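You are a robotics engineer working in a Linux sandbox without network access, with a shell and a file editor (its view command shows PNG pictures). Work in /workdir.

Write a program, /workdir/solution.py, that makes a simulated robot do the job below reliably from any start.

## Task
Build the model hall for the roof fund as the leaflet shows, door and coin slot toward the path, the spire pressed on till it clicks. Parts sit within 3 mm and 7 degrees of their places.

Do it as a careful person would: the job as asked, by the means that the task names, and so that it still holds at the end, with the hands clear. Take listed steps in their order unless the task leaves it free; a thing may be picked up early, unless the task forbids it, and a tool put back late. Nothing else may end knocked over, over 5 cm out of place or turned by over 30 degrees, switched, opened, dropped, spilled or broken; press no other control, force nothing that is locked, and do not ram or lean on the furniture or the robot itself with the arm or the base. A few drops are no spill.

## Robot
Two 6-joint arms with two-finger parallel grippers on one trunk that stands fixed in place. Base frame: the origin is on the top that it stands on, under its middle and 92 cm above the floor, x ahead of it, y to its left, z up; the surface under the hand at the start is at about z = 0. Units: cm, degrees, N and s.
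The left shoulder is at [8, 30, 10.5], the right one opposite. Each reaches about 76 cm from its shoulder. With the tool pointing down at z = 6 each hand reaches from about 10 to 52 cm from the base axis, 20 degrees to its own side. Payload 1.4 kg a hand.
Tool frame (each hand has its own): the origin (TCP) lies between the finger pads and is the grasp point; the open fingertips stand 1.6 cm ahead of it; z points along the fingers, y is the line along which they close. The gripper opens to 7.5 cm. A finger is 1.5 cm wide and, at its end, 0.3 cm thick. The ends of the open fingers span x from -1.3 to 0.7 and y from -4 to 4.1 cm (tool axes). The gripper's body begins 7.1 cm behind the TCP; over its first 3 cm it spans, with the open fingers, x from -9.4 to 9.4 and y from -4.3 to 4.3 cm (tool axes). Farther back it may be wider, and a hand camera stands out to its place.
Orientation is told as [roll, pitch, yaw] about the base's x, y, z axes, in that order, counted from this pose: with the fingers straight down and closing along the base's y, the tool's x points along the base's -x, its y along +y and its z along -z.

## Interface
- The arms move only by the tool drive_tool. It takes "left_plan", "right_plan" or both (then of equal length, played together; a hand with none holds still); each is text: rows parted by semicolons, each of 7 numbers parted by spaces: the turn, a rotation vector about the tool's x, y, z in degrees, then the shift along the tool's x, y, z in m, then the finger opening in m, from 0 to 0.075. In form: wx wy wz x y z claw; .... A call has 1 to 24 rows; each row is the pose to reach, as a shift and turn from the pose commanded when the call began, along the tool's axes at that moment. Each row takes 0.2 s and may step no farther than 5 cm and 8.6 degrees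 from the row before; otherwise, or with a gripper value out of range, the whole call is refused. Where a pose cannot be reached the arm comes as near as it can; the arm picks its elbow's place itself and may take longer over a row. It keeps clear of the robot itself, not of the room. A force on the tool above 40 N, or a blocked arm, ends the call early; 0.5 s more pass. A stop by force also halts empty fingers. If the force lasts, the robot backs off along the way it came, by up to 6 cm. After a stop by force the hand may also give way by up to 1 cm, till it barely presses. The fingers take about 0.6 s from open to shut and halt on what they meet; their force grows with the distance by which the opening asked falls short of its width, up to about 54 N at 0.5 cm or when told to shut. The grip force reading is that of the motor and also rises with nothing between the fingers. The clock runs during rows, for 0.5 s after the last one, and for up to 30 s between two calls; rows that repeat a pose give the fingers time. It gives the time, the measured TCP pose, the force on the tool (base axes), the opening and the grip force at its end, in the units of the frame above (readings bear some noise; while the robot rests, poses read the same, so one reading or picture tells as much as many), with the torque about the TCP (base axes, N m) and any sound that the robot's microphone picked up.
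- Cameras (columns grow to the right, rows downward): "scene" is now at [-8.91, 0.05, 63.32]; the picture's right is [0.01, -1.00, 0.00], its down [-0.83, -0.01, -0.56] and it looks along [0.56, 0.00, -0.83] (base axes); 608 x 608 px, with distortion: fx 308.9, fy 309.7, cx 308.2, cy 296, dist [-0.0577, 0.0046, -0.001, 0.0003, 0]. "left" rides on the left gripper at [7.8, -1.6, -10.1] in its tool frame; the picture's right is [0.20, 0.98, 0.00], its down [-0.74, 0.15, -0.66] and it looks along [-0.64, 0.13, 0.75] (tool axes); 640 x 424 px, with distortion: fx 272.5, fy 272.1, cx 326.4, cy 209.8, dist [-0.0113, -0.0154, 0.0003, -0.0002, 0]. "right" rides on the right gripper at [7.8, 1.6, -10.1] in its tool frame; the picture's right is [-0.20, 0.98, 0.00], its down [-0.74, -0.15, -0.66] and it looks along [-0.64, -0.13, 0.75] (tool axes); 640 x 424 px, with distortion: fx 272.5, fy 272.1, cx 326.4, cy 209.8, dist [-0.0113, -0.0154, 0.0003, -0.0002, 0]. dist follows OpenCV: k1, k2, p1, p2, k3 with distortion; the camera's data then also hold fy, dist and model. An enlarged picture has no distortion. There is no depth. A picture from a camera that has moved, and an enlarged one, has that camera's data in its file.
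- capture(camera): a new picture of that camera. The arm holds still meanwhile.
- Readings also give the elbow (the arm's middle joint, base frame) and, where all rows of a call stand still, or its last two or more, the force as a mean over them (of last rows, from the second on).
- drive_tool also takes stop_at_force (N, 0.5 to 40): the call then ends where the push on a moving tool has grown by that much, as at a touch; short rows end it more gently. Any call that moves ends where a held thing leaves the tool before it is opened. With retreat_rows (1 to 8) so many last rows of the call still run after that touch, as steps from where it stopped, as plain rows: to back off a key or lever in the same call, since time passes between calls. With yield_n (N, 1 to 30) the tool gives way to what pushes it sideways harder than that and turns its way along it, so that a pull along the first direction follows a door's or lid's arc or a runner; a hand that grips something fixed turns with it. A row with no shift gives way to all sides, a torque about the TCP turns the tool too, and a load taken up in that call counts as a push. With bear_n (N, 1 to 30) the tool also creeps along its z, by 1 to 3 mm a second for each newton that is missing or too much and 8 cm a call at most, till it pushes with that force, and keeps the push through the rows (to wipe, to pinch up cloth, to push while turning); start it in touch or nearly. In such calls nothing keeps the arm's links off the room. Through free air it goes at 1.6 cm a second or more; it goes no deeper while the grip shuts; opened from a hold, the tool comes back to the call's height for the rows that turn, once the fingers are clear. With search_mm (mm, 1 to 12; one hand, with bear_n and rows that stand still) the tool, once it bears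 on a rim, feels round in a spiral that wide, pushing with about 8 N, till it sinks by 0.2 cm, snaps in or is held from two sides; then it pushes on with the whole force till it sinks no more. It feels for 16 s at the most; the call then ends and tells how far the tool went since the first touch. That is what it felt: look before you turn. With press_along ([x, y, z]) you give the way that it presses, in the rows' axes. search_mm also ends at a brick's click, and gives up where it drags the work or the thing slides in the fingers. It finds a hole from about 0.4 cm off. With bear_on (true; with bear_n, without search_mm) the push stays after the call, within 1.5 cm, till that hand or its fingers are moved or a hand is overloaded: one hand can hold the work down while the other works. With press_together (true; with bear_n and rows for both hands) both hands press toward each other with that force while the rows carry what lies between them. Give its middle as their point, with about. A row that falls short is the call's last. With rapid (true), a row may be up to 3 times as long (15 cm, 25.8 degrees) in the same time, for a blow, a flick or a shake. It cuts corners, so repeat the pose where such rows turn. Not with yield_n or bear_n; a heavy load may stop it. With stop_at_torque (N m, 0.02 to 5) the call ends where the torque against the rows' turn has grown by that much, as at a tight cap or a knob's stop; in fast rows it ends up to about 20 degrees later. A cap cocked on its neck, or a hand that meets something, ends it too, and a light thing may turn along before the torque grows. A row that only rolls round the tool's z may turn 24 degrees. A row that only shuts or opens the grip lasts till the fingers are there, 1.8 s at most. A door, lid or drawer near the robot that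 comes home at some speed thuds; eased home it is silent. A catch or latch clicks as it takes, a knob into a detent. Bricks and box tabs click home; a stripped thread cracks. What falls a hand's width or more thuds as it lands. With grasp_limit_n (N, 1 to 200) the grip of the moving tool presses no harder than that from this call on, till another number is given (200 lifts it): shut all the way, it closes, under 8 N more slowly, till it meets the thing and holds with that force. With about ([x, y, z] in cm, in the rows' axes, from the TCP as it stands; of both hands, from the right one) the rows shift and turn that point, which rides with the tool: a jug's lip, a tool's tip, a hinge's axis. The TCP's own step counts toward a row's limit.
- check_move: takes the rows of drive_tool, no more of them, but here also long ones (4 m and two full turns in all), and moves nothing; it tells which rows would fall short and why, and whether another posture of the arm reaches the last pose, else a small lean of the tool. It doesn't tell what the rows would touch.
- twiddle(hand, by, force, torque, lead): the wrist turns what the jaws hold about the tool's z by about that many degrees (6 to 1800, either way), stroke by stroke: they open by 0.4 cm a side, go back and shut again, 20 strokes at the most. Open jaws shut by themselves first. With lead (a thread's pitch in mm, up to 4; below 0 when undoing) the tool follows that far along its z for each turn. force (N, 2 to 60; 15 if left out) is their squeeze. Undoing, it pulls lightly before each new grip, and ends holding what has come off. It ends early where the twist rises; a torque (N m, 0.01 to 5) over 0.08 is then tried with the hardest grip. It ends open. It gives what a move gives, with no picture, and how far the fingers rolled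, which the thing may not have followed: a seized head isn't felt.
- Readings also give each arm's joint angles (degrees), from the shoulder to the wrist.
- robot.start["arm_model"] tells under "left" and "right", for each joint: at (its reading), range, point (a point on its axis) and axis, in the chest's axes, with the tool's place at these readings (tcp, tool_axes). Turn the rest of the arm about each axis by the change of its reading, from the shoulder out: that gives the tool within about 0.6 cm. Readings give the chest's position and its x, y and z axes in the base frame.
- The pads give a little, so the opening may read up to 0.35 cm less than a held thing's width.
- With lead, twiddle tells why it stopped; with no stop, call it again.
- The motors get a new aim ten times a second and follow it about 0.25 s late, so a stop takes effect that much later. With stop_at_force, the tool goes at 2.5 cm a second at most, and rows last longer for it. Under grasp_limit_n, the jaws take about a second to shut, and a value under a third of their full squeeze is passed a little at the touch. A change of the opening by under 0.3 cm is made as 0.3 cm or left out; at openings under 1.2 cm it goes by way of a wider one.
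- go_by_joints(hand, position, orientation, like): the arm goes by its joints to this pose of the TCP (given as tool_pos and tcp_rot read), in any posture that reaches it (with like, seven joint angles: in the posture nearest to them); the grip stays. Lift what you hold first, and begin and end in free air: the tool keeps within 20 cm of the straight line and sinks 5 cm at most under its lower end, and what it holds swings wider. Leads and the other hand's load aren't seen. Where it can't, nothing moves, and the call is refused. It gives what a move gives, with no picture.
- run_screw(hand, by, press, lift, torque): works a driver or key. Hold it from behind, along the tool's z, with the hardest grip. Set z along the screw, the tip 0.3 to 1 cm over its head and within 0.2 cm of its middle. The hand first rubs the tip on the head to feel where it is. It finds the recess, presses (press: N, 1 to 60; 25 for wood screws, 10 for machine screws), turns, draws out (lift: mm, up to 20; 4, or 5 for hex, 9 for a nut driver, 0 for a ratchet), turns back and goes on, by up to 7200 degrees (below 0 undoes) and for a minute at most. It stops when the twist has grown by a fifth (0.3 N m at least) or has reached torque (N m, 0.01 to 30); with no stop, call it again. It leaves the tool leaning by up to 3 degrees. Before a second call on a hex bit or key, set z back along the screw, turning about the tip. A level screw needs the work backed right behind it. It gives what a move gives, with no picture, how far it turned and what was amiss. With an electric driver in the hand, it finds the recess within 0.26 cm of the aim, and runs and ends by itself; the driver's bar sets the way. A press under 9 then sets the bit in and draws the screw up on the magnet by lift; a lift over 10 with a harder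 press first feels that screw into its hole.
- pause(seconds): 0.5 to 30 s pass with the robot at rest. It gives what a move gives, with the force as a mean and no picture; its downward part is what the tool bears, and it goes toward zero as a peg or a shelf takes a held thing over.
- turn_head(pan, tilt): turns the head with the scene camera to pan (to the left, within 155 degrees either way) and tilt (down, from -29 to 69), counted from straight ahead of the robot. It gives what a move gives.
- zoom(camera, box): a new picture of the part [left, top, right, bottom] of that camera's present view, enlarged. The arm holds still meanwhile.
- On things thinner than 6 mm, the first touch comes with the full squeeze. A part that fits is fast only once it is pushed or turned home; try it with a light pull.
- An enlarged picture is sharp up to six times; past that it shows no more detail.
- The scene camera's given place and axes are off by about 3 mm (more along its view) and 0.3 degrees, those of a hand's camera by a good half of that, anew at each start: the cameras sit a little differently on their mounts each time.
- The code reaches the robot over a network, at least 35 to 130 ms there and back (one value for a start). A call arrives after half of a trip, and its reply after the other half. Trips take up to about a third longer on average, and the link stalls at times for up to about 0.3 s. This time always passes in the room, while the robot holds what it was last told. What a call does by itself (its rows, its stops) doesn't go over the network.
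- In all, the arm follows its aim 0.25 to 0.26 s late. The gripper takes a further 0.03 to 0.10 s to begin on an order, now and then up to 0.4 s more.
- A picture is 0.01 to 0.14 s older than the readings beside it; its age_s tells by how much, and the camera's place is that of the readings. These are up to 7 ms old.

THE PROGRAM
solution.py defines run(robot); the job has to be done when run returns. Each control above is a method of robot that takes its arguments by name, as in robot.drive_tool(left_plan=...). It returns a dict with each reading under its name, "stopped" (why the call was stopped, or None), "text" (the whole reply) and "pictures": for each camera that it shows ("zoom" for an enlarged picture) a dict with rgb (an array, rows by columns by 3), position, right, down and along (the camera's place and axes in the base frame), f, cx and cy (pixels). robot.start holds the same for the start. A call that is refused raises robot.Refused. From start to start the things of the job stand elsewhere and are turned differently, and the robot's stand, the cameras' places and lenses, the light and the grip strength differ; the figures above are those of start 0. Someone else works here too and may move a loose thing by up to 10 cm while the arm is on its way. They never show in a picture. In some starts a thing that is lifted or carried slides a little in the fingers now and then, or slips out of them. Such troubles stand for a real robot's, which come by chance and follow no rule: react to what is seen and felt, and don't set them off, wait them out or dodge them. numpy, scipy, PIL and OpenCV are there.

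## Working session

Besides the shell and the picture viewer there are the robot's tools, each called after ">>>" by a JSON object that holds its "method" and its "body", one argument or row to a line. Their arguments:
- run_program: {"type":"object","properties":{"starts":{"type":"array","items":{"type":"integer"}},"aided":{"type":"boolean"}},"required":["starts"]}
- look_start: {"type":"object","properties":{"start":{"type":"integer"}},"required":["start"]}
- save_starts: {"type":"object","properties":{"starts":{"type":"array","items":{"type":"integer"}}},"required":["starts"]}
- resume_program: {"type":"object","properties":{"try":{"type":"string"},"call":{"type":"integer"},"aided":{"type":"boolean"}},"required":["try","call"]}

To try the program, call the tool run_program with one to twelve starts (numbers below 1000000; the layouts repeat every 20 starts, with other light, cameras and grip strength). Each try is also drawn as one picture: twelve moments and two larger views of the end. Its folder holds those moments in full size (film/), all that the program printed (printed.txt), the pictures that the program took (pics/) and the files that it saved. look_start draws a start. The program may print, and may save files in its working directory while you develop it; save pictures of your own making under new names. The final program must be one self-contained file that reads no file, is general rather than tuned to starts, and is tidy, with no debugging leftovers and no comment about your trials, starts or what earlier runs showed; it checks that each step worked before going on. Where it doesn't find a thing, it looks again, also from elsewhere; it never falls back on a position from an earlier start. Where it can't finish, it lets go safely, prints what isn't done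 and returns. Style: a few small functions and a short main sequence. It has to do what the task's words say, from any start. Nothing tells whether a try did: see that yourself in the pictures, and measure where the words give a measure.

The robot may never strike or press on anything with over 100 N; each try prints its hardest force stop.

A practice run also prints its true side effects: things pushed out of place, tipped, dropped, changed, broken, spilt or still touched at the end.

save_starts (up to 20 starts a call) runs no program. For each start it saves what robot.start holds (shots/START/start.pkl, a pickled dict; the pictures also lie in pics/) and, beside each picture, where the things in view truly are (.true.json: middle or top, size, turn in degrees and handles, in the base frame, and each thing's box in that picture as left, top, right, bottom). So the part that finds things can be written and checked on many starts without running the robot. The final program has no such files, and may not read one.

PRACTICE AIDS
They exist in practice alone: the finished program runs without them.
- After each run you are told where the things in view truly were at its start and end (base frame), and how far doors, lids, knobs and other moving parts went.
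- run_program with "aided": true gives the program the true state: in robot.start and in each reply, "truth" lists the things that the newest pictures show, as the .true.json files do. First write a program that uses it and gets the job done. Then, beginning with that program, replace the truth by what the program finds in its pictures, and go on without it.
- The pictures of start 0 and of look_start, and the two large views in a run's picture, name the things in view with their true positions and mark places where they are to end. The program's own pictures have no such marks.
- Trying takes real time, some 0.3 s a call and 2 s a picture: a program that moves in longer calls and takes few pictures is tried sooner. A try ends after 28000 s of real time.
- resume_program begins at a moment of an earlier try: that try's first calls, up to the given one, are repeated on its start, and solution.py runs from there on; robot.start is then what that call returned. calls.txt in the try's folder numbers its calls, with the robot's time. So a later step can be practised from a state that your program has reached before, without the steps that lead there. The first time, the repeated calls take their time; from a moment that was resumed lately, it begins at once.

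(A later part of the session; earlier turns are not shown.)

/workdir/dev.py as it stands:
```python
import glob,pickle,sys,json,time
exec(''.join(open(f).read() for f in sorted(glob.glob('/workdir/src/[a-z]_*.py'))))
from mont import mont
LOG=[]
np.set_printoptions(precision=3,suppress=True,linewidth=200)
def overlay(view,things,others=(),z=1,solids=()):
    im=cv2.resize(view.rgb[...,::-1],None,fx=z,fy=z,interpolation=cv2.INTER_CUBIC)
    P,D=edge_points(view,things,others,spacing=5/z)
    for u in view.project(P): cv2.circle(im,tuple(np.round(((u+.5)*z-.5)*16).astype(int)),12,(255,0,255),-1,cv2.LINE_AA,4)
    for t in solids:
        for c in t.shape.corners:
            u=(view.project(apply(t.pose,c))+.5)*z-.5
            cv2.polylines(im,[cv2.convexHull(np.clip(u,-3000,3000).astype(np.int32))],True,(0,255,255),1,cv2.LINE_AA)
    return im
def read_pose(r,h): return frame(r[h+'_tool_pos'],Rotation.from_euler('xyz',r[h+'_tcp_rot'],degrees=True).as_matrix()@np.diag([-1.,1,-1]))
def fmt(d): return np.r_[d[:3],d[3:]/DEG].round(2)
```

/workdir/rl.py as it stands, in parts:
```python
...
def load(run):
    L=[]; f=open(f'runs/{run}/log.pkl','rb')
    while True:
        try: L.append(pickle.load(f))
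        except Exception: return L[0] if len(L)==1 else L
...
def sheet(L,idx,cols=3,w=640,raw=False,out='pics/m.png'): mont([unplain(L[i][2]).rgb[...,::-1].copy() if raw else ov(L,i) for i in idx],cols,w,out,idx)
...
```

```bash
cd /workdir; cat src/g_tfall.py src/f_find.py; cat devlog.py devrun.py ev.py rl.py
```

```text
# ---------------------------------------------------------------- finding a part that has fallen over

ANY_WAY = np.repeat([0.3, 10 * DEG], 3)


def turned_about(thing, vector):
    """A copy of the thing, turned about its middle by a rotation vector in its own axes."""
    return copy_of(thing, thing.pose @ twist(np.r_[0, 0, 0, vector], thing.shape.middle))


def laid_flat(thing):
    """A copy of the thing that lies squarely on the side that is down."""
    up = thing.pose[2, :3]
    axis = np.where(np.abs(up) == np.abs(up).max(), np.sign(up), 0)
    return turned_about(thing, unit(np.cross(axis, up)) * np.arccos(min(axis @ up, 1)))


def explains(view, thing, others):
    """The length of edges (cm) that the thing accounts for in the view, less those that it lacks there."""
    edges = Edges(view, [thing], others, 3)
    found = np.minimum(2 * edges.errors(np.eye(4), 1.5)[1], 1)
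    return (2 * found - 0.8) @ edges.trust * 6 * norm(thing.middle - view.pose[:3, 3]) / view.f


def lay_down(site, view, thing):
    """Moves the thing along the line of sight to the farthest place where it has room, so that it rests on what is there."""
    ray = unit(thing.middle - view.pose[:3, 3])
    thing.pose = frame(ray * (site.ground - BOARD - thing.outline[:, 2].min()) / ray[2]) @ thing.pose
    for _ in range(80):
        points = apply(thing.pose, thing.shape.filling)
        gap = min([site.floor_gap(points)] + [other.gap(points) + 0.25 * (other in site.loose) for other in site.standing])
        if gap > -0.05:
            break
        thing.pose = frame(ray * min(gap, -0.1)) @ thing.pose


def lying_guesses(view, kind, middle, others):
    """The poses of a part near the point middle that lay its edges best on those of the view that the others leave over."""
    random, shape, maps = np.random.default_rng(0), SHAPES[kind], edge_maps(view, 2.5)
    for other in others[1:]:
        maps *= 1 - cv2.dilate(silhouette(view, other), np.ones((5, 5), np.uint8))
    seed = Thing(kind, shape, frame(middle - shape.middle))
    seed.sunk, size = 0, view.f / norm(middle - view.pose[:3, 3]) * shape.size.max() / 2

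    def score(thing):
        return shift_onto_edges(view, maps, thing, size) * cv2.contourArea(cv2.convexHull(np.float32(view.project(thing.outline)))) ** 0.25

    guesses = [turned_about(seed, vector) for vector in Rotation.random(5000, random_state=0).as_rotvec()]
    low = shape.size.min() + 3.5
    guesses[1200:] = [guess for guess in guesses[1200:] if np.ptp(guess.outline[:, 2]) < low]
    for keep, stray in ((100, 7 * DEG), (50, 3 * DEG)):
        guesses = [max((turned_about(guess, vector) for vector in np.r_[[(0, 0, 0)], random.normal(0, stray, (10, 3))]), key=score)
                   for guess in sorted(guesses, key=lambda guess: -score(guess))[:keep]]
    return guesses


def likeliest(site, view, guesses):
    """The guess that accounts best for the view and lies lowest."""
    others = [other for other in site.standing + site.holders if other.kind != guesses[0].kind or norm(other.middle - guesses[0].middle) > 0.1]
    facing = lambda thing: thing.kind in ("door wall", "sign") and front_shows(view, thing)
    return max(guesses, key=lambda thing: explains(view, thing, others) + 5 * facing(thing) - 2 * thing.middle[2])


def spins(part):
    """The poses in which the part fills the same room."""
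    return [turned_about(part, (0, 0, spin * DEG)) for spin in range(0, KINDS[part.kind].period, 90 if part.kind == "post" else 180)]


def find_lying(site, view, kind, middle, hands=()):
    """The part of that kind that lies about the point middle, in whatever way, or None."""
    others = site.standing + site.holders + list(hands)

    def settled(thing):
        for reaches in ((8, 5), (5, 3), (3, 2)):
            lay_down(site, view, thing)
            thing.pose = fit([view], [thing], others, frame(thing.middle), ANY_WAY, reaches)[0] @ thing.pose
        lay_down(site, view, thing)
        return thing

    best = likeliest(site, view, [settled(guess) for guess in lying_guesses(view, kind, middle, site.standing + list(hands))])
    alike = spins(best) + spins(laid_flat(best)) + spins(turned_about(best, (0, np.pi, 0)))
    best = likeliest(site, view, [settled(guess) for guess in alike])
    if KINDS[kind].period == 1:
        best = turned_about(best, (0, 0, np.arctan2(best.pose[2, 1], best.pose[2, 0])))
    best.fell = True
    LOG.append(("lying", kind, view, [copy_of(t, t.pose) for t in [best] + site.standing], agreement([view], [best], others))) #dev
    return best if agreement([view], [best], others) > 0.6 * KINDS[kind].contrast ** 0.5 else None


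def find_fallen(site, wide, kind):
    """Looks closely at the places where the head camera shows the part's colour and did not at first."""
    rim = site.board + 18 * np.sign(site.board - site.board.mean(0))
    mask = colour_mask(wide, table_white(wide), KINDS[kind].colour) * outline_mask(wide, [level(rim, site.ground)])
    mask *= norm(wide.image - site.first_view.image, axis=2) > 22
    for thing in site.standing[1:]:
        mask *= 1 - cv2.dilate(silhouette(wide, thing), np.ones((3, 3), np.uint8))
    for spot in colour_spots(mask, 3.5 * np.sort(SHAPES[kind].size)[1:].prod() ** 0.5, 3):
        x, y = np.clip(spot - 50, 0, wide.size - 101).astype(int).tolist()
        view = View(site.robot.zoom(camera="scene", box=[x, y, x + 100, y + 100])["pictures"]["zoom"])
        view.pose = wide.pose
        part = find_lying(site, view, kind, on_plane(wide, spot, site.ground))
        if part:
            return part
    return None


# ---------------------------------------------------------------- finding parts in the head camera

# hue (degrees), its tolerance, and the ranges of saturation and of brightness against the table's white
COLOURS = {"lawn": (110, 25, (0.25, 1), (0.3, 2)), "leaf": (125, 35, (0.2, 1), (0.08, 0.6)),
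           "teal": (172, 20, (0.25, 1), (0.15, 2)), "red": (2, 12, (0.42, 1), (0.2, 2)),
           "orange": (17, 8, (0.58, 1), (0.3, 2)), "yellow": (48, 9, (0.6, 1), (0.45, 2)),
           "slate": (222, 40, (0.06, 0.5), (0.18, 0.7)), "white": (0, 180, (0, 0.22), (0.6, 3)),
           "grey": (0, 180, (0, 0.22), (0.3, 0.95)), "blue": (218, 20, (0.3, 1), (0.12, 2)),
           "wood": (33, 10, (0.3, 0.68), (0.5, 2))}


def table_white(view):
    pixels = view.rgb.reshape(-1, 3).astype(float)
    low, high = pixels.min(1), pixels.max(1)
    return np.median(pixels[(low > 0.7 * high) & (high > np.percentile(high, 60)) & (high < 250)], axis=0)


def colour_mask(view, white, names):
    """The pixels that have one of the named colours."""
    balanced = cv2.GaussianBlur(view.rgb / white, (0, 0), 0.8).astype(np.float32)
    hue, saturation, value = np.moveaxis(cv2.cvtColor(balanced, cv2.COLOR_RGB2HSV), 2, 0)
    mask = np.zeros(hue.shape, bool)
    for middle, tolerance, (pale, full), (dark, bright) in (COLOURS[name] for name in names.split()):
        mask |= ((np.abs((hue - middle + 180) % 360 - 180) <= tolerance) & (saturation >= pale) & (saturation <= full)
                 & (value >= dark) & (value <= bright))
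    return mask.astype(np.float32)


def outline_mask(view, point_sets):
    mask = np.zeros(view.size[::-1], np.uint8)
    for points in point_sets:
        cv2.fillConvexPoly(mask, cv2.convexHull(np.round(view.project(points)).astype(np.int32)), 1)
    return mask


def silhouette(view, thing):
    return outline_mask(view, [apply(thing.pose, corners) for corners in thing.shape.corners
                               if thing.heights(corners).max() > thing.sunk])


def on_plane(view, pixel, z):
    ray = view.ray(pixel)
    return view.pose[:3, 3] + ray * (z - view.pose[2, 3]) / ray[2]


def colour_spots(mask, size, count):
    """The pixels about which most of a patch of that size has the colour, and least of its surroundings."""
    blur = lambda width: cv2.blur(cv2.blur(mask, (int(width) | 1,) * 2), (int(width) | 1,) * 2)
    density, spots = blur(0.6 * size) - 0.7 * blur(2.4 * size), []
    while len(spots) < count and density.max() > 0.1:
        row, column = np.unravel_index(density.argmax(), density.shape)
        spots.append(np.array([column, row], float))
        cv2.circle(density, (int(column), int(row)), int(size * 0.6), 0, -1)
    return spots


def shift_onto_edges(view, maps, thing, size):
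    """Moves a standing thing, of that size in pixels, to where its edges show best nearby, and gives their score."""
    points, directions = edge_points(view, [thing], [], spacing=max(3, size / 12))
    if len(points) <= 12:
        return -1.0
    middle = thing.outline.mean(0)
    shift, score = best_shift(view, maps, points, directions, int(size * 0.35) + 4)
    thing.pose = frame(on_plane(view, view.project(middle) + shift, middle[2]) - middle) @ thing.pose
    return score


def candidates(view, maps, colour, kind, ground, others, count):
    """Standing poses of that kind of part that the view supports, as (score, thing), the best first."""
    extent = SHAPES[kind].size
    scale = view.f / norm(on_plane(view, view.size / 2, ground) - view.pose[:3, 3])
    size, results = scale * np.sqrt(extent[1] * max(extent[0], 0.7 * extent[2])), []
    for spot in colour_spots(colour, size, count):
        x, y, _ = on_plane(view, spot, ground + 0.6 * extent[2])
        yaws = np.arange(0, KINDS[kind].period, 600 / max(extent[1] * scale, 40))
        guesses = [Thing(kind, SHAPES[kind], upright(x, y, ground, yaw)) for yaw in yaws]
        for thing in sorted(guesses, key=lambda guess: -shift_onto_edges(view, maps, guess, size))[:4]:
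            shift_onto_edges(view, maps, thing, size)
            thing.pose = fit([view], [thing], others, thing.pose, KINDS[kind].standing, (4, 2))[0] @ thing.pose
            filled = colour[silhouette(view, thing) > 0].sum() / (silhouette(view, thing).sum() + 1)
            results.append((agreement([view], [thing], others) * min(1, filled / 0.5), thing))
    return sorted(results, key=lambda result: -result[0])


def board_outline(view, white, plate):
    """The corners of the wooden board that the plate lies on."""
    lawn = cv2.dilate(silhouette(view, plate), np.ones((7, 7), np.uint8))
    wood = cv2.morphologyEx(colour_mask(view, white, "wood").astype(np.uint8), cv2.MORPH_OPEN, np.ones((3, 3), np.uint8))
    labels = cv2.connectedComponents(wood | lawn)[1]
    pixels = np.argwhere(labels == np.median(labels[lawn > 0]))[:, ::-1]
    top, foot = (np.float32([on_plane(view, pixel, plate.pose[2, 3] - depth)[:2] for pixel in cv2.convexHull(pixels.astype(np.int32))[:, 0]])
                 for depth in (0, BOARD / 2))
    return cv2.boxPoints(cv2.minAreaRect(cv2.intersectConvexConvex(top, foot)[1])).astype(float)


def stitch(tiles):
    """One picture from enlarged ones that share their camera."""
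    f = min(tile["f"] for tile in tiles)
    spans = np.array([(np.array([[0, 0], tile["rgb"].shape[1::-1]]) - (tile["cx"], tile["cy"])) * f / tile["f"] for tile in tiles])
    centre, size = -spans.min((0, 1)), np.ptp(spans, axis=(0, 1)).astype(int)
    rgb = np.zeros((size[1], size[0], 3), np.uint8)
    for tile, span in zip(tiles, spans):
        scale = f / tile["f"]
        matrix = np.c_[scale * np.eye(2), span[0] + centre + (scale - 1) / 2]
        cv2.warpAffine(np.ascontiguousarray(tile["rgb"]), matrix, tuple(map(int, size)), rgb, cv2.INTER_LINEAR, cv2.BORDER_TRANSPARENT)
    return dict(tiles[0], rgb=rgb, f=f, cx=centre[0], cy=centre[1])


def front_shows(view, part):
    """For the door wall and the sign: 1 if the front is turned to the camera and shows its door or print,
    -1 if it is so turned and bare, else 0."""
    if part.pose[:3, 0] @ unit(part.pose[:3, 3] - view.pose[:3, 3]) < 0.1:
        return 0
    half, low, high = (1.5, 3.7, 4.9) if part.kind == "sign" else (0.9, 2.2, 4.2)
    face = apply(part.pose, [(-0.45, y, z) for y in np.linspace(-half, half, 30) for z in np.linspace(low, high, 8)])
    red, _, blue = read_pixels(view.image, view.project(face)).T
    return np.sign(red.std() / red.mean() - 0.08 if part.kind == "sign" else np.median(blue - red))


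def find_parts(view, white, board, ground, kinds, known):
    """Finds one standing part for each of the kinds, among things that are known already."""
    maps, found = edge_maps(view, 1.5), []
    free = outline_mask(view, [level(board, ground) + level(0.9 * board + 0.1 * board.mean(0), ground + 4)])
    for thing in known:
        free &= 1 - silhouette(view, thing)
    for kind in kinds:
        colour = colour_mask(view, white, KINDS[kind].colour) * free
        results = candidates(view, maps, colour, kind, ground, known + found, 6)
        if kind in ("door wall", "sign"):
            results += [(0.99 * score, copy_of(part, part.pose @ upright(0, 0, 0, 180))) for score, part in results]
            results.sort(key=lambda result: -result[0] * (1 + front_shows(view, result[1]) / 2))
        LOG.append(("find", kind, [(s, t.pose) for s, t in results[:5]])) #dev
        if results and results[0][0] > 0.45:
            found.append(results[0][1])
            free &= 1 - cv2.dilate(silhouette(view, found[-1]), np.ones((5, 5), np.uint8))
    return found


import pickle, time, traceback
def plain(v):
    if isinstance(v, View):
        d = {k: x for k, x in v.__dict__.items() if k not in ("image", "rgb")}
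        return {"view": dict(d, jpg=cv2.imencode(".jpg", v.rgb, [cv2.IMWRITE_JPEG_QUALITY, 97, cv2.IMWRITE_JPEG_SAMPLING_FACTOR, cv2.IMWRITE_JPEG_SAMPLING_FACTOR_444])[1])}
    if isinstance(v, Thing):
        return {"thing": (v.kind, v.pose, v.held, 2 * np.abs(v.shape.corners[0][:, 1]).min() + 0.3, v.strayed)}
    return [plain(x) for x in v] if isinstance(v, (list, tuple)) else v
class Log:
    def append(self, entry):
        self.last = entry
        with open("log.pkl", "ab") as file:
            pickle.dump(plain(entry), file)
LOG = Log()

DROP = []
def dev_skip(site, seat):
    key = site.robot.start["left_tool_pos"] + site.robot.start["right_tool_pos"]
    todo, drops = next((job for pos, job in PARTS if norm(np.array(pos) - key) < 0.03), (range(15), DROPS))
    if todo == range(15) and drops == "random":
        rng = np.random.default_rng(int(abs(np.array(key)).sum() * 100))
        drops = [rng.choice([0, 1, 2, 3, 4, 5, 7]), rng.choice([8, 10, 11, 12]), rng.choice([10, 11, 13, 14])]
    if LEAFLET.index(seat) == 9 and 9 not in todo and (10 in todo or 11 in todo):
        roof = next(p for p in site.loose if p.kind == "roof"); site.loose.remove(roof); site.built.append(roof)
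    DROP[:] = [1] * (LEAFLET.index(seat) in drops)
    return LEAFLET.index(seat) not in todo
_place = place
def place(site, arm, seat, width):
    if DROP:
        DROP.clear()
        h = 4 + 3 * (arm.reply["t"] * 7.3 % 1)
        up = arm.command - SHOULDER * h / -arm.forward(arm.joints)[1][2, 1]
        arm.drive([up])
        with contextlib.suppress(Trouble):
            arm.drive([up - SHOULDER * 8 * DEG], width + 1.5)
        raise Trouble(f"PRACTICE DROP of the {seat.kind}")
    _place(site, arm, seat, width)
_build = build
def build(site, seat, afresh):
    try:
        _build(site, seat, afresh)
    except Trouble as trouble:
        if not PARTS or seat.kind == "post": raise
        print("FAILED", trouble)
        clear_hands(site)
_run = run
def run(robot):
    try:
        _run(robot)
    except Exception:
        print(traceback.format_exc()[-300:])
        LOG.append(("trouble", traceback.format_exc()))
from rl import *
def events(run,a=0,b=None):
    L=load(run); print('=====',run)
    for i,e in list(enumerate(L))[a:b]:
        k=e[0]
        if k=='plan':
            kind,side,g,w,P=e[2]; print(i,' plan %.1f'%e[1],kind,side[0],'w',w,'->',apply(P,SHAPES[kind].middle).round().astype(int),'up',P[2,:3].round().astype(int),'yaw %.0f'%(np.arctan2(P[1,0],P[0,0])/DEG))
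        elif k=='lying':
            P=e[3][0]['thing'][1]; print(i,'lying',e[1],apply(P,SHAPES[e[1]].middle).round(1),'up',P[2,:3].round(2),'%.2f'%e[4])
        elif k=='trouble': print(i,'   T',e[1][-110:])
        elif k.startswith('strayed'): print(i,'   ',k)
if __name__=='__main__':
    for r in sys.argv[2:]: events(sys.argv[1]+'_start'+r)
from dev import *
def unplain(v):
    if isinstance(v,dict) and 'view' in v:
        w=View.__new__(View); w.__dict__.update(v['view']); w.rgb=cv2.imdecode(w.jpg,1) if 'jpg' in v['view'] else w.rgb; w.image=cv2.GaussianBlur(w.rgb.astype(np.float32),(0,0),.8); w.image*=130/w.image.mean(); return w
    if isinstance(v,dict) and 'thing' in v:
        k,p,h=v['thing'][:3]; t=Thing(k,SHAPES[k] if k in KINDS else finger_shape(v['thing'][3] if len(v['thing'])>3 else 0,.15),p); t.held=h; t.strayed=len(v['thing'])>4 and v['thing'][4]; return t
    return [unplain(x) for x in v] if isinstance(v,list) else v
def load(run):
    L=[]; f=open(f'runs/{run}/log.pkl','rb')
    while True:
        try: L.append(pickle.load(f))
        except Exception: return L[0] if len(L)==1 else L
def show(L,a=0,b=None):
    for i,e in list(enumerate(L))[a:b]:
        k=e[0]
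        if k=='drive': print(i,'drive',e[1][0],len(e[2]),'q',(e[3]/DEG).round(1),'q-c',((e[3]-e[2][-1])/DEG).round(2),'w',e[4],'F',e[5],e[6] or '')
        elif k=='look': print(i,'look f=%d found %.2f'%(e[2]['view']['f'],e[4]),'err',(e[6]/DEG).round(2))
        elif k=='refit': print(i,'  refit',e[1],'%.2f'%e[3],fmt(e[4]))
        elif k=='plan': print(i,'PLAN',round(e[1],2),e[2] and (e[2][:2],'lean %.0f'%(np.arcsin(-e[2][2][2,0])/DEG)))
        elif k in('find','survey','show','print'): pass
        else: print(i,k,*[fmt(x) if isinstance(x,np.ndarray) and x.shape==(6,) else np.round(x,3) if not isinstance(x,str) else x for x in e[1:]])
def ov(L,i,z=1):
    e=unplain(L[i]); v,T=(e[2],e[3]) if e[0]=='look' else (e[1],e[2])
    return overlay(v,[t for t in T if t.kind!='hand'],T,z)
def sheet(L,idx,cols=3,w=640,raw=False,out='pics/m.png'): mont([unplain(L[i][2]).rgb[...,::-1].copy() if raw else ov(L,i) for i in idx],cols,w,out,idx)
if __name__=='__main__': show(load(sys.argv[1]),*map(int,sys.argv[2:]))
def sheet2(L,idx,cols=2,w=900):
    """overlay with the refits that follow each look"""
    ims=[]
    for i in idx:
        while L[i][0]!='look': i-=1
        e=unplain(L[i]); v,T=e[2],e[3]; j=i+1
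        while L[j][0] in('refit','look') and not(L[j][0]=='look' and j>i+1):
            if L[j][0]=='refit':
                p=min([t for t in T if t.kind==L[j][1].replace('held ','')],key=lambda t:norm(t.pose[:3,3]-L[j][2][:3,3])); p.pose=L[j][2]
            j+=1
        ims.append(overlay(v,[t for t in T if t.kind!='hand'],T,w/640))
    mont(ims,cols,w,'pics/m.png',idx)
```

```bash
cd /workdir; export OMP_NUM_THREADS=1 OPENBLAS_NUM_THREADS=1; python3 ev.py 020 4 9; python3 rl.py 020_start4 953 1100 | grep -v "^[0-9]* drive\|located" | cut -c1-170 | tail -70
```

```text
===== 020_start4
57  plan 13.0 post r w 1.8 -> [35  5  6] up [0 0 1] yaw 90
77    T held: PRACTICE DROP of the post
79    T PRACTICE DROP of the post
86 lying post [17.  -9.4  0.8] up [ 1.    0.01 -0.01] 0.87
88  plan 13.0 post r w 1.8 -> [35  5  6] up [0 0 1] yaw -90
167  plan 3.3 post l w 1.8 -> [35  5  6] up [0 0 1] yaw 180
266  plan 2.8 post l w 1.8 -> [35 16  6] up [0 0 1] yaw -90
383  plan 2.7 post l w 1.8 -> [28  5  6] up [0 0 1] yaw 90
468  plan 54.0 post r w 1.8 -> [ 36 -10   3] up [1 0 0] yaw 23
523  plan 40.9 post l w 1.8 -> [45  6  3] up [1 0 0] yaw 23
528     strayed roof
607    T held: the post sticks on its way in
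757  plan 19.9 post l w 1.8 -> [ 24 -10   6] up [0 0 1] yaw 90
786    T a pose is out of reach
804 lying door wall [22.7 29.9  6. ] up [ 0.12 -0.02  0.99] 0.83
805 lying post [43.5  7.7  2.7] up [-0.   -1.   -0.01] 0.79
807  plan 30.9 post r w 1.8 -> [ 38 -16   3] up [ 0 -1  0] yaw 16
864  plan 16.3 post r w 1.8 -> [28 16  6] up [0 0 1] yaw -90
943     strayed post
953  plan 2.8 post l w 1.8 -> [28 16  6] up [0 0 1] yaw -0
===== 020_start9
57  plan 2.6 post l w 1.8 -> [30  5  7] up [0 0 1] yaw -180
84    T held: PRACTICE DROP of the post
86    T PRACTICE DROP of the post
94 lying post [23.8 -2.3  3.5] up [1.  0.1 0. ] 0.87
96  plan 3.5 post l w 1.8 -> [30  5  7] up [0 0 1] yaw -180
176  plan 2.5 post l w 1.8 -> [30 16  7] up [0 0 1] yaw -90
253  plan 2.3 post r w 1.8 -> [23  5  7] up [0 0 1] yaw 90
318  plan 45.9 post l w 1.8 -> [40  6  3] up [1 0 0] yaw -140
380  plan 31.4 post r w 1.8 -> [30 -9  3] up [1 0 0] yaw -140
445  plan 18.4 post r w 1.8 -> [24 -5  7] up [0 0 1] yaw -180
568  plan 2.6 post l w 1.8 -> [23 16  7] up [0 0 1] yaw 0
573     strayed post
603     strayed door wall
698 lying door wall [17.6 29.8  6.8] up [ 0.11 -0.03  0.99] 0.75
953 PLAN 2.81 (['post', 'left'], 'lean 16')
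958 look f=272 found 0.95 err [-0.06 -0.13  0.17 -0.44  0.07  0.27]
959   refit post 0.55 [-0.29  0.03  0.    0.   -0.02 -0.4 ]
960   refit post 0.78 [ 0.15 -0.6   0.    0.03  0.03  0.09]
963 look f=272 found 0.90 err [-0.05 -0.12  0.15 -0.39  0.17  0.22]
964 look f=875 found 0.90 err [-0.05 -0.12  0.15 -0.39  0.17  0.22]
965   refit post 0.77 [ 0.01  0.01 -0.    0.12 -0.05  0.81]
968 look f=272 found 0.90 err [ 0.08 -0.13  0.1  -0.28  0.14  0.17]
969   refit post 0.74 [-0.01 -0.02  0.    0.01  0.   -0.21]
970 grasp miss [-0.02  0.    0.05 -0.15 -0.22  0.03]
974 look f=272 found 0.91 err [ 0.01 -0.13  0.12 -0.31  0.14  0.24]
975   refit held post 0.65 [ 0.05 -0.01 -0.07 -0.09 -0.23 -0.  ]
979 look f=272 found 0.87 err [ 0.06  0.06 -0.06 -0.09 -0.12  0.15]
980   refit held post 0.61 [ 0.04 -0.   -0.06 -0.06 -0.24 -0.  ]
983 look f=272 found 0.90 err [ 0.04 -0.07  0.1  -0.25 -0.12  0.18]
984 look f=658 found 0.90 err [ 0.04 -0.07  0.1  -0.25 -0.12  0.18]
985   refit held post 0.72 [ 0.08 -0.01 -0.1  -0.25 -0.62 -0.03]
986 miss [ 0.09 -0.    0.01  0.16  0.66 -0.08] 0.858
987 miss [ 0.09 -0.    0.01  0.16  0.66 -0.08] 0.858
989 miss [0.09 0.09 0.01 0.27 0.62 0.25] 0.895
991 miss [0.04 0.12 0.01 0.19 0.76 0.01] 0.923
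994 look f=272 found 0.91 err [-0.07 -0.06  0.14 -0.33 -0.08  0.27]
995 look f=654 found 0.91 err [-0.07 -0.06  0.14 -0.33 -0.08  0.27]
996   refit held post 0.72 [ 0.14 -0.03 -0.19 -0.33 -1.03 -0.06]
997 miss [-0.07 -0.12  0.01 -0.23  1.32 -0.18] 0.893
998 miss [-0.07 -0.12  0.01 -0.23  1.32 -0.18] 0.893
1000 miss [-0.06  0.06  0.01  0.2   1.16 -0.03] 0.918
1002 miss [ 0.02 -0.    0.01  0.04  1.03 -0.14] 0.922
1004 look f=272 found 0.90 err [-0.06 -0.08  0.18 -0.37 -0.11  0.22]
1005 look f=654 found 0.90 err [-0.06 -0.08  0.18 -0.37 -0.11  0.22]
1006   refit held post 0.73 [ 0.13 -0.03 -0.18 -0.37 -0.99 -0.04]
1007 miss [ 0.03  0.01  0.01  0.04  1.01 -0.08] 0.914
1011 look f=272 found 0.91 err [-0.02 -0.11  0.16 -0.32 -0.1   0.21]
1012 look f=727 found 0.91 err [-0.02 -0.11  0.16 -0.32 -0.1   0.21]
1013   refit held post 0.71 [ 0.07  0.   -0.09 -0.16 -0.54 -0.02]
1014 entered [-0.22  0.1  -0.63  0.8   0.85  0.02]
1017 look f=272 found 0.84 err [ 0.06  0.09 -0.05 -0.13 -0.04  0.14]
1018 lowered [ 0.   -0.05  0.06  0.09 -0.08 -0.24] 0
1023 look f=272 found 0.89 err [ 0.11 -0.16  0.14 -0.23 -0.01  0.21]
1024 look f=881 found 0.89 err [ 0.11 -0.16  0.14 -0.23 -0.01  0.21]
1025   refit post 0.81 [ 0.01 -0.03 -0.03  0.01  0.23  0.12]
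1026 placed post 0.811 [ 0.01 -0.03 -0.03  0.01  0.23  0.12]
1027   refit post 0.81 [ 0.   -0.03 -0.    0.06  0.05  0.09]
1030 plate shift [-0.04 -0.08  0.   -0.    0.   -0.22]
1031 step 4 1276.2 251.997
1032 step 5 1276.2 251.997
1033 step 6 1276.2 251.997
1034 step 7 1276.2 251.997
1035 step 8 1276.2 251.997
1036 step 9 1276.2 251.997
1037 step 10 1276.2 251.997
1038 step 11 1276.2 251.997
1039 step 12 1276.2 251.997
1040 step 13 1276.2 251.997
1041 step 14 1276.2 251.997
1042 plate shift [-0.04 -0.08  0.   -0.    0.   -0.22]
1045 plate shift [-0.04 -0.08  0.   -0.    0.   -0.22]
1046 placed (head) post 0.903 [ 0.01  0.02  0.01  0.1  -0.01  0.08]
1047 placed (head) post 0.863 [ 0.    0.02  0.    0.13 -0.04 -0.75]
1048 placed (head) post 0.904 [-0.    0.   -0.    0.13 -0.08  0.03]
1049 placed (head) post 0.857 [-0.03 -0.06 -0.    0.07  0.04  0.2 ]
```

```bash
cd /workdir; export OMP_NUM_THREADS=1 OPENBLAS_NUM_THREADS=1; python3 -c "
from rl import *
L=load('020_start4')
sheet(L,[i for i in range(864,1030) if L[i][0]=='look'][:30:3]+[1012,1024],3,600,raw=True)
"; ls runs/020_start4 runs/020_start4/film; tail -20 runs/020_start4/printed.txt
```

```text
runs/020_start4:
calls.txt
film
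film.png
log.pkl
pics
printed.txt
solution.py

runs/020_start4/film:
00_0s.png
01_38s.png
02_91s.png
03_155s.png
04_225s.png
05_359s.png
06_500s.png
07_770s.png
08_904s.png
09_1063s.png
10_1246s.png
11_1278s.png
Trying anew: PRACTICE DROP of the post
Trying anew: the post sticks on its way in
Trying anew: a pose is out of reach
The hall is built.
```

View /workdir/pics/m.png

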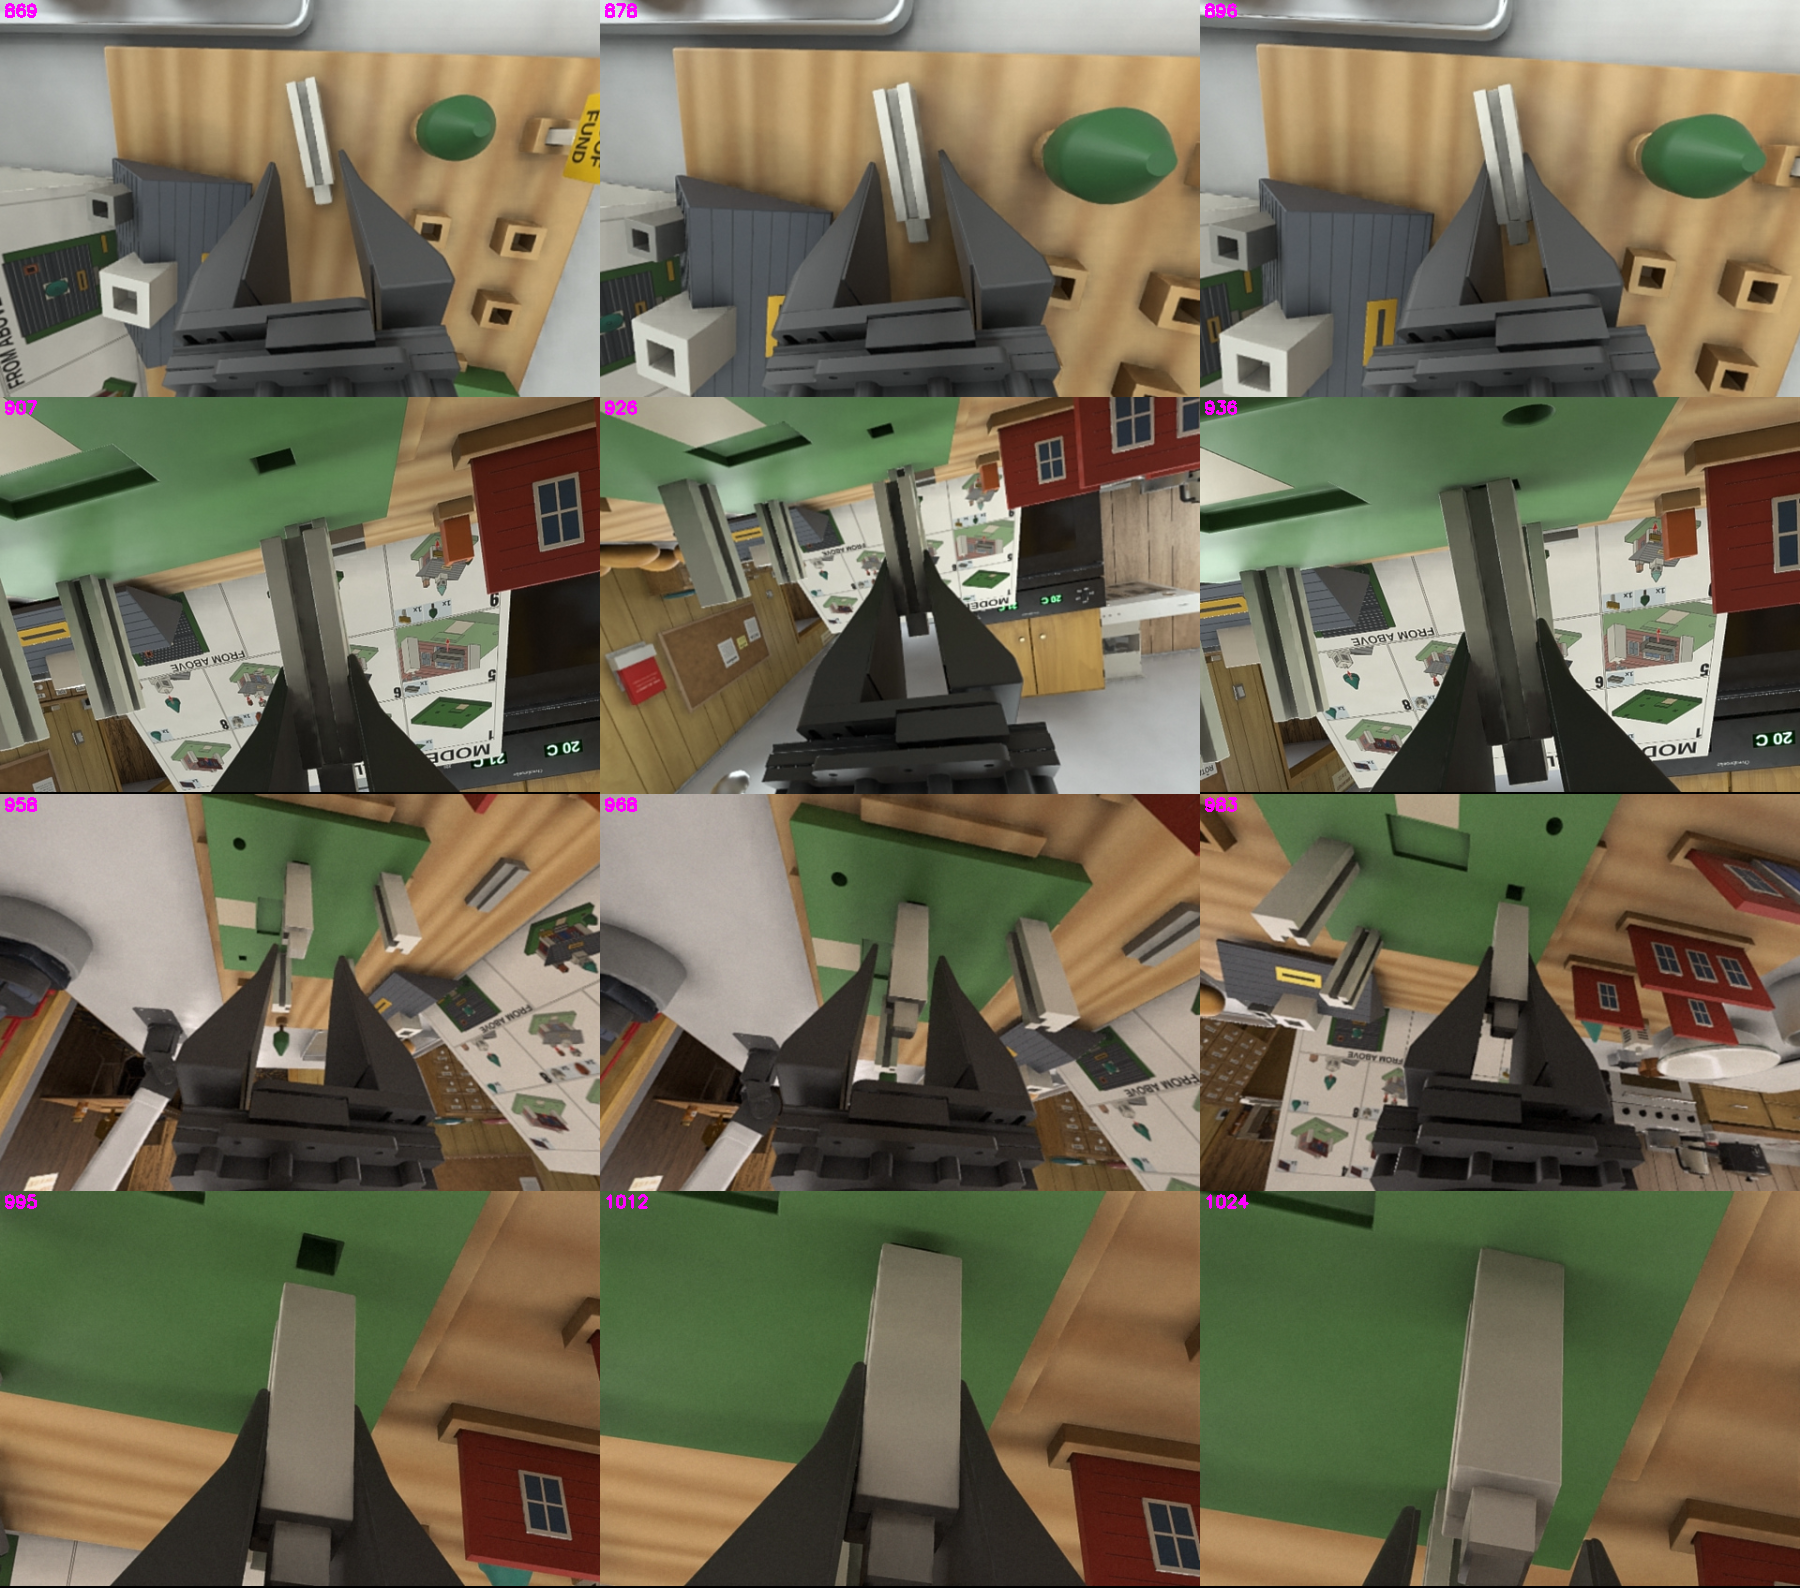

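```bash
cd /workdir; export OMP_NUM_THREADS=1 OPENBLAS_NUM_THREADS=1; cat src/d_vision.py; python3 rl.py 020_start4 523 830 | grep -v "^[0-9]* drive\|located\|look f\| miss" | cut -c1-150 | awk 'NR<30 || NR>60' | head -100
```

```text
# ---------------------------------------------------------------- fitting shapes to pictures

class View:
    """A picture without distortion, and the pose of its camera."""

    def __init__(self, picture):
        self.f, self.centre = picture["f"], np.array([picture["cx"], picture["cy"]]) - 0.5
        self.rgb = np.ascontiguousarray(picture["rgb"], np.uint8)
        self.size = np.array(self.rgb.shape[1::-1])
        if picture.get("dist") is not None:
            matrix = lambda fy: np.array([[self.f, 0, self.centre[0]], [0, fy, self.centre[1]], [0, 0, 1]])
            maps = cv2.initUndistortRectifyMap(matrix(picture["fy"]), np.array(picture["dist"], float), None,
                                               matrix(self.f), tuple(map(int, self.size)), cv2.CV_32FC1)
            self.rgb = cv2.remap(self.rgb, *maps, cv2.INTER_CUBIC, borderMode=cv2.BORDER_REPLICATE)
        self.image = cv2.GaussianBlur(self.rgb.astype(np.float32), (0, 0), 0.8)
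        self.image *= 130 / self.image.mean()
        axes = np.array([picture["right"], picture["down"], picture["along"]]).T
        self.pose = frame(picture["position"], Rotation.from_matrix(axes).as_matrix())

    def project(self, points):
        local = apply(inv(self.pose), points)
        return self.centre + self.f * local[..., :2] / np.maximum(local[..., 2:], 0.5)

    def shows(self, pixels, margin=3):
        return ((pixels >= margin) & (pixels <= self.size - 1 - margin)).all(-1)

    def ray(self, pixel):
        return self.pose[:3, :3] @ np.r_[(np.asarray(pixel) - self.centre) / self.f, 1]


def read_pixels(image, pixels):
    flat = pixels.reshape(len(pixels), -1, 2).astype(np.float32)
    values = cv2.remap(image, flat[..., 0], flat[..., 1], cv2.INTER_LINEAR, borderMode=cv2.BORDER_REPLICATE)
    return values.reshape(pixels.shape[:-1] + image.shape[2:])


def edge_points(view, things, others, spacing=6):
    """Points on the edges of the things that the view should show, and the edges' directions."""
    eye, points, directions = view.pose[:3, 3], [], []
    for thing in things:
        lines = thing.shape.lines(apply(inv(thing.pose), eye))
        ends = view.project(apply(thing.pose, lines))
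        share = np.minimum(norm(ends[:, 1] - ends[:, 0], axis=1), 900) / spacing
        counts = np.floor(share + np.arange(len(share)) * 0.618 % 1).astype(int)
        line = np.repeat(np.arange(len(lines)), counts)
        part = (np.arange(len(line)) - np.repeat(np.cumsum(counts) - counts, counts) + 0.5) / counts[line]
        run = lines[line, 1] - lines[line, 0]
        local = lines[line, 0] + run * part[:, None]
        placed = apply(thing.pose, local)
        keep = view.shows(view.project(placed)) & ((placed - eye) @ view.pose[:3, 2] > 1.5)
        if thing.sunk and not thing.held:
            keep &= thing.heights(local) >= thing.sunk
        points.append(placed[keep])
        directions.append(unit(run[keep]) @ thing.pose[:3, :3].T)
    points, directions = np.vstack(points), np.vstack(directions)
    seen = ~hidden(points, eye, set(things) | set(others))
    return points[seen], directions[seen]


def image_normals(view, points, directions):
    pixels = view.project(points)
    tangents = unit(view.project(points + 0.02 * directions) - pixels)
    return pixels, tangents[:, ::-1] * (1, -1)


class Edges:
    """For each edge point, the colour steps that the picture has across it."""

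    def __init__(self, view, things, others, reach):
        self.view = view
        self.points, directions = edge_points(view, things, others)
        self.pixels, self.normals = image_normals(view, self.points, directions)
        self.steps = self.strength = np.zeros((0, 2 * reach + 1))
        self.trust = np.ones(len(self.points))
        if not len(self.points):
            return
        across, along = np.arange(-reach - 2, reach + 3), np.array([-2.0, -1, 0, 1, 2])
        grid = (self.pixels[:, None, None] + across[:, None, None] * self.normals[:, None, None]
                + along[:, None] * (self.normals[:, ::-1] * (1, -1))[:, None, None])
        profile = read_pixels(view.image, grid).mean(2)
        slope = norm(profile[:, 2:] - profile[:, :-2], axis=2) / 2
        before, peak, after = slope[:, :-2], slope[:, 1:-1], slope[:, 2:]
        self.steps = across[2:-2] + (after - before) / np.maximum(2 * (2 * peak - before - after), 1e-6)
        nearby = cv2.dilate(peak, np.ones((1, 9), np.uint8))
        is_step = (peak > before) & (peak >= after) & (peak > 0.35 * nearby)
        self.strength = is_step * np.clip((peak - 2) / 10, 0, 1)
        if reach <= 5:
            self.share_out()

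    def share_out(self):
        """Leaves each step to the nearest of the edges that run side by side, and drops those that blur into one."""
        one, other = cKDTree(self.pixels).query_pairs(11, output_type="ndarray").T
        one, other = np.r_[one, other], np.r_[other, one]
        apart = self.pixels[other] - self.pixels[one]
        across = (apart * self.normals[one]).sum(1)
        beside = ((np.abs((self.normals[one] * self.normals[other]).sum(1)) > 0.95) & (np.abs(across) > 0.6)
                  & ((apart ** 2).sum(1) - across ** 2 < 16))
        for side in (-1, 1):
            room, rivals = np.full(len(self.pixels), 99.0), beside & (across * side > 0)
            np.minimum.at(room, one[rivals], np.abs(across[rivals]))
            self.strength *= self.steps * side < room[:, None] / 2
            self.trust = self.trust * np.clip((room - 2) / 2, 0.05, 1)

    def errors(self, move, scale):
        """Each point's distance from its likeliest step after the move, and how much that counts."""
        moved = ((self.view.project(apply(move, self.points)) - self.pixels) * self.normals).sum(1)
        gaps = np.where(self.strength > 0, self.steps - moved[:, None], 0)
        weights = self.strength / (1 + (gaps / scale) ** 2) ** 2
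        rows, best = np.arange(len(gaps)), weights.argmax(1)
        return gaps[rows, best], weights[rows, best]

    def jacobian(self, move, centre):
        points = apply(move, self.points)
        local = apply(inv(self.view.pose), points)
        slant = -(self.normals * local[:, :2]).sum(1) / local[:, 2]
        shift = self.view.f / local[:, 2:] * np.c_[self.normals, slant] @ self.view.pose[:3, :3].T
        return np.c_[shift, np.cross(points - centre, shift)]


def fit(views, things, others, about, spread, reaches=(8, 4, 2), moved=np.eye(4), expected=np.eye(4)):
    """The rigid motion of the things that lays their edges on those of the pictures.

    spread is the doubt (cm, radians) about the expected motion, along the axes of the pose about or as a
    covariance; moved is a first guess. Returns the motion and the share of the edge points that were found."""
    axes = np.kron(np.eye(2), about[:3, :3])
    stiffness = axes @ inv(spread if np.ndim(spread) == 2 else np.diag(np.square(spread))) @ axes.T
    rest = [other for other in others if other not in things]
    found = 0.0
    for reach in reaches:
        copies = [copy_of(thing, moved @ thing.pose) for thing in things]
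        edges, move = [Edges(view, copies, rest, reach + 1) for view in views], np.eye(4)
        for scale in np.geomspace(reach, max(reach / 3, 0.9), 5):
            pose = move @ moved @ about
            matrix, pull = stiffness.copy(), stiffness @ offset(pose, expected @ about)
            for one in edges:
                gaps, weights = one.errors(move, scale)
                rows = one.jacobian(move, pose[:3, 3])
                weighted = rows.T * weights * one.trust / (1.5 * scale) ** 2
                matrix += weighted @ rows
                pull += weighted @ gaps
            move = twist(np.linalg.solve(matrix, pull), pose[:3, 3]) @ move
        moved = move @ moved
        found = (sum(one.trust[one.errors(move, 2.0)[1] > 0.25].sum() for one in edges)
                 / (sum(one.trust.sum() for one in edges) + 5))
    return moved, found


def certainty(view, things, others, centre):
    """How sharply the things' edges tell the camera's pose, as the inverse of a covariance."""
    edges = Edges(view, things, others, 3)
    rows = edges.jacobian(np.eye(4), centre)
    return rows.T * edges.errors(np.eye(4), 2.0)[1] * edges.trust @ rows / 12


def copy_of(thing, pose):
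    copy = Thing(thing.kind, thing.shape, pose)
    copy.held, copy.sunk = thing.held, thing.sunk
    return copy


def edge_maps(view, blur):
    """For eight directions, how much the picture has an edge with that normal near each pixel."""
    dx, dy = (cv2.Sobel(view.image, cv2.CV_32F, *order, scale=1 / 8) for order in ((1, 0), (0, 1)))
    xx, yy, xy = (dx * dx).sum(2), (dy * dy).sum(2), (dx * dy).sum(2)
    strength = np.clip((np.sqrt(xx + yy) - 2.5) / 10, 0, 1) / (xx + yy + 1e-3)
    maps = [strength * ((xx - yy) * np.cos(a) + 2 * xy * np.sin(a)) for a in np.arange(8) * np.pi / 4]
    return np.array([cv2.GaussianBlur(np.maximum(m, -0.2).astype(np.float32), (0, 0), blur) for m in maps])


def direction_bins(normals):
    return np.round(np.arctan2(normals[:, 1], normals[:, 0]) * 8 / np.pi).astype(int) % 8


def best_shift(view, maps, points, directions, reach, stride=2):
    """The shift in pixels that lays the edge points best on the edge maps, and its score."""
    pixels, normals = image_normals(view, points, directions)
    shifts = np.arange(-reach, reach + 1, stride)
    columns, rows = (np.clip(np.round(pixels[:, k, None]).astype(int) + shifts, 0, view.size[k] - 1) for k in (0, 1))
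    score = maps[direction_bins(normals)[:, None, None], rows[:, :, None], columns[:, None, :]].mean(0)
    row, column = np.unravel_index(score.argmax(), score.shape)
    return np.array([shifts[column], shifts[row]]), score[row, column]


def camera_guesses(view, things, others, centre, doubt):
    """The likeliest motions of the things before the camera: the best of many random ones, bettered in ever smaller steps."""
    edges, random = Edges(view, things, others, 0), np.random.default_rng(0)
    chosen = random.permutation(len(edges.points))[:200]
    points, bins, rows = edges.points[chosen], direction_bins(edges.normals[chosen]), edges.jacobian(np.eye(4), centre)[chosen]
    steps, wander = np.zeros((1, 6)), np.trace(rows @ doubt @ rows.T) / len(rows)

    def score(maps, trials):
        pixels = view.project(points + trials[:, None, :3] + np.cross(trials[:, None, 3:], points - centre))
        pixels = np.clip(np.round(pixels).astype(int), 0, view.size - 1)
        return maps[bins, pixels[..., 1], pixels[..., 0]].mean(1)

    many = int(np.clip(60 * wander, 1000, 40000))
    for blur, stray, count, keep in ((5, 999, many, many // 200 + 20), (4, 5, 50, 30), (2.5, 3, 60, 20), (2, 2, 100, 10), (1.5, 1, 100, 3)):
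        scatter, maps = inv(inv(doubt) + rows.T @ rows / len(rows) / (stray / 2) ** 2), edge_maps(view, blur)
        trials = steps[:, None] + random.multivariate_normal(np.zeros(6), scatter, (len(steps), count))
        scores = np.concatenate([score(maps, some) for some in np.array_split(trials.reshape(-1, 6), count * len(steps) // 500)])
        if len(steps) > 1:
            scores = scores.reshape(-1, count)
            trials, scores = trials[np.arange(len(steps)), scores.argmax(1)], scores.max(1)
        steps = trials.reshape(-1, 6)[np.argsort(-scores)[:keep]]
    return [twist(step, centre) for step in steps]


def register(view, things, others, centre, doubt, guess=np.eye(4)):
    """The motion of known things that shows how the camera is off, and the share of their edges that were found.

    doubt is the covariance of the camera's pose about centre."""
    def refine(start, reaches):
        riders = [copy_of(o, o.pose if o.held else start @ o.pose) for o in others if o not in things]
        motion, found = fit([view], things, riders, frame(centre), doubt, reaches, start)
        step = offset(frame(centre), motion @ frame(centre))
        return found - 0.003 * step @ inv(doubt) @ step, motion, found

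    results = [refine(guess, (6, 4, 2))]
    if results[0][0] < 0.8 and len(edge_points(view, things, others)[0]) >= 25:
        results += [refine(start, (4, 3, 2)) for start in camera_guesses(view, things, others, centre, 2 * doubt)]
    return max(results, key=lambda result: result[0])[1:]


def slide_guesses(view, part, others, tool):
    """The likeliest ways in which a part may have slid and turned between the fingers, as motions."""
    points, directions = edge_points(view, [part], others, spacing=4)
    maps, guesses = edge_maps(view, 1.2), []
    shifts = np.array(list(itertools.product(np.arange(-1.5, 1.6, 0.12), [0], np.arange(-0.8, 2.5, 0.12)))) @ tool[:3, :3].T
    for angle in np.arange(-30, 31, 2.5) * DEG if len(points) else []:
        turn = twist(np.r_[0, 0, 0, tool[:3, 1] * angle], apply(tool, (0, 0, 1)))
        normals = image_normals(view, apply(turn, points), directions @ turn[:3, :3].T)[1]
        pixels = np.clip(np.round(view.project(apply(turn, points) + shifts[:, None])).astype(int), 0, view.size - 1)
        scores = maps[direction_bins(normals), pixels[..., 1], pixels[..., 0]].mean(1)
        guesses.append((scores.max(), frame(shifts[scores.argmax()]) @ turn))
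    return [motion for _, motion in sorted(guesses, key=lambda guess: -guess[0])[:4]]


def agreement(views, things, others):
    """How well the pictures show the things' edges where they should be, from 0 to 1."""
    edges = [Edges(view, things, others, 3) for view in views]
    return sum(one.errors(np.eye(4), 2.0)[1] @ one.trust for one in edges) / (sum(one.trust.sum() for one in edges) + 5)

523 PLAN 40.91 (['post', 'left'], 'lean -59')
528 strayed roof 0.605
531   refit post 0.85 [-0.02  0.12  0.06 -0.07  0.55  0.28]
536   refit post 0.87 [ 0.   -0.02  0.01 -0.09 -0.15 -0.1 ]
540   refit post 0.87 [ 0.02 -0.07 -0.02 -1.25  1.04 -0.31]
546   refit post 0.85 [ 0.01 -0.05  0.03 -0.25 -0.16 -0.25]
552   refit post 0.84 [ 0.03  0.01 -0.03  0.34 -0.02  0.19]
560   refit held post 0.83 [-0.03 -0.01  0.11 -0.05 -0.36  0.03]
565   refit held post 0.86 [ 0.01 -0.02  0.07 -0.07  0.27  0.07]
570 lowered [ 0.5   0.41  3.18 -0.51 -2.61  0.55] 0
574 lowered [ 0.48  0.38  3.17 -0.6  -2.46  0.54] 0
579 lowered [-1.12  0.65  1.9   0.36  2.44  0.75] 1
583 lowered [-1.33  0.73  1.26  0.48  2.72  0.58] 0
587 lowered [-1.33  0.68  1.15  0.48  2.82  0.55] 0
591 lowered [-1.33  0.63  1.13  0.36  2.75  0.45] 0
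596 lowered [-1.3   0.55  1.15  0.12  2.74  0.45] 1
601 lowered [-1.33  0.49  1.21 -0.08  2.83  0.44] 2
606 lowered [-1.44  0.41  1.36 -0.43  3.2   0.41] 3
607 trouble held: the post sticks on its way in
613   refit held post 0.85 [ 0.01 -0.02  0.06  0.1   0.    0.08]
618   refit held post 0.88 [ 0.03 -0.03  0.02  0.19 -0.42  0.1 ]
622   refit held post 0.88 [ 0.01 -0.01  0.07  0.13 -0.14  0.08]
627 lowered [ 0.04  0.19  2.53 -0.8  -0.83  0.53] 0
632 lowered [-0.06  0.14  2.48 -0.92 -0.49  0.54] 1
637 lowered [-0.08  0.    2.65 -1.46 -0.41  0.48] 2
642 lowered [-0.31  0.06  2.53 -1.36  0.13  0.5 ] 3
646 lowered [-0.35  0.36  1.78 -0.29  0.32  0.5 ] 0
650 lowered [-0.37  0.34  1.74 -0.31  0.36  0.48] 0
655 lowered [-0.66  0.3   1.54 -0.63  1.11  0.43] 1Traceback (most recent call last):
  File "/workdir/rl.py", line 26, in <module>
    if __name__=='__main__': show(load(sys.argv[1]),*map(int,sys.argv[2:]))
                             ~~~~^^^^^^^^^^^^^^^^^^^^^^^^^^^^^^^^^^^^^^^^^^
  File "/workdir/rl.py", line 21, in show
    else: print(i,k,*[fmt(x) if isinstance(x,np.ndarray) and x.shape==(6,) else np.round(x,3) if not isinstance(x,str) else x for x in e[1:]])
                                                                                ~~~~~~~~^^^^^
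    return _wrapfunc(a, 'round', decimals=decimals, out=out)
    return _wrapit(obj, method, *args, **kwds)
    result = getattr(arr, method)(*args, **kwds)
TypeError: unsupported operand type(s) for *: 'dict' and 'float'
```

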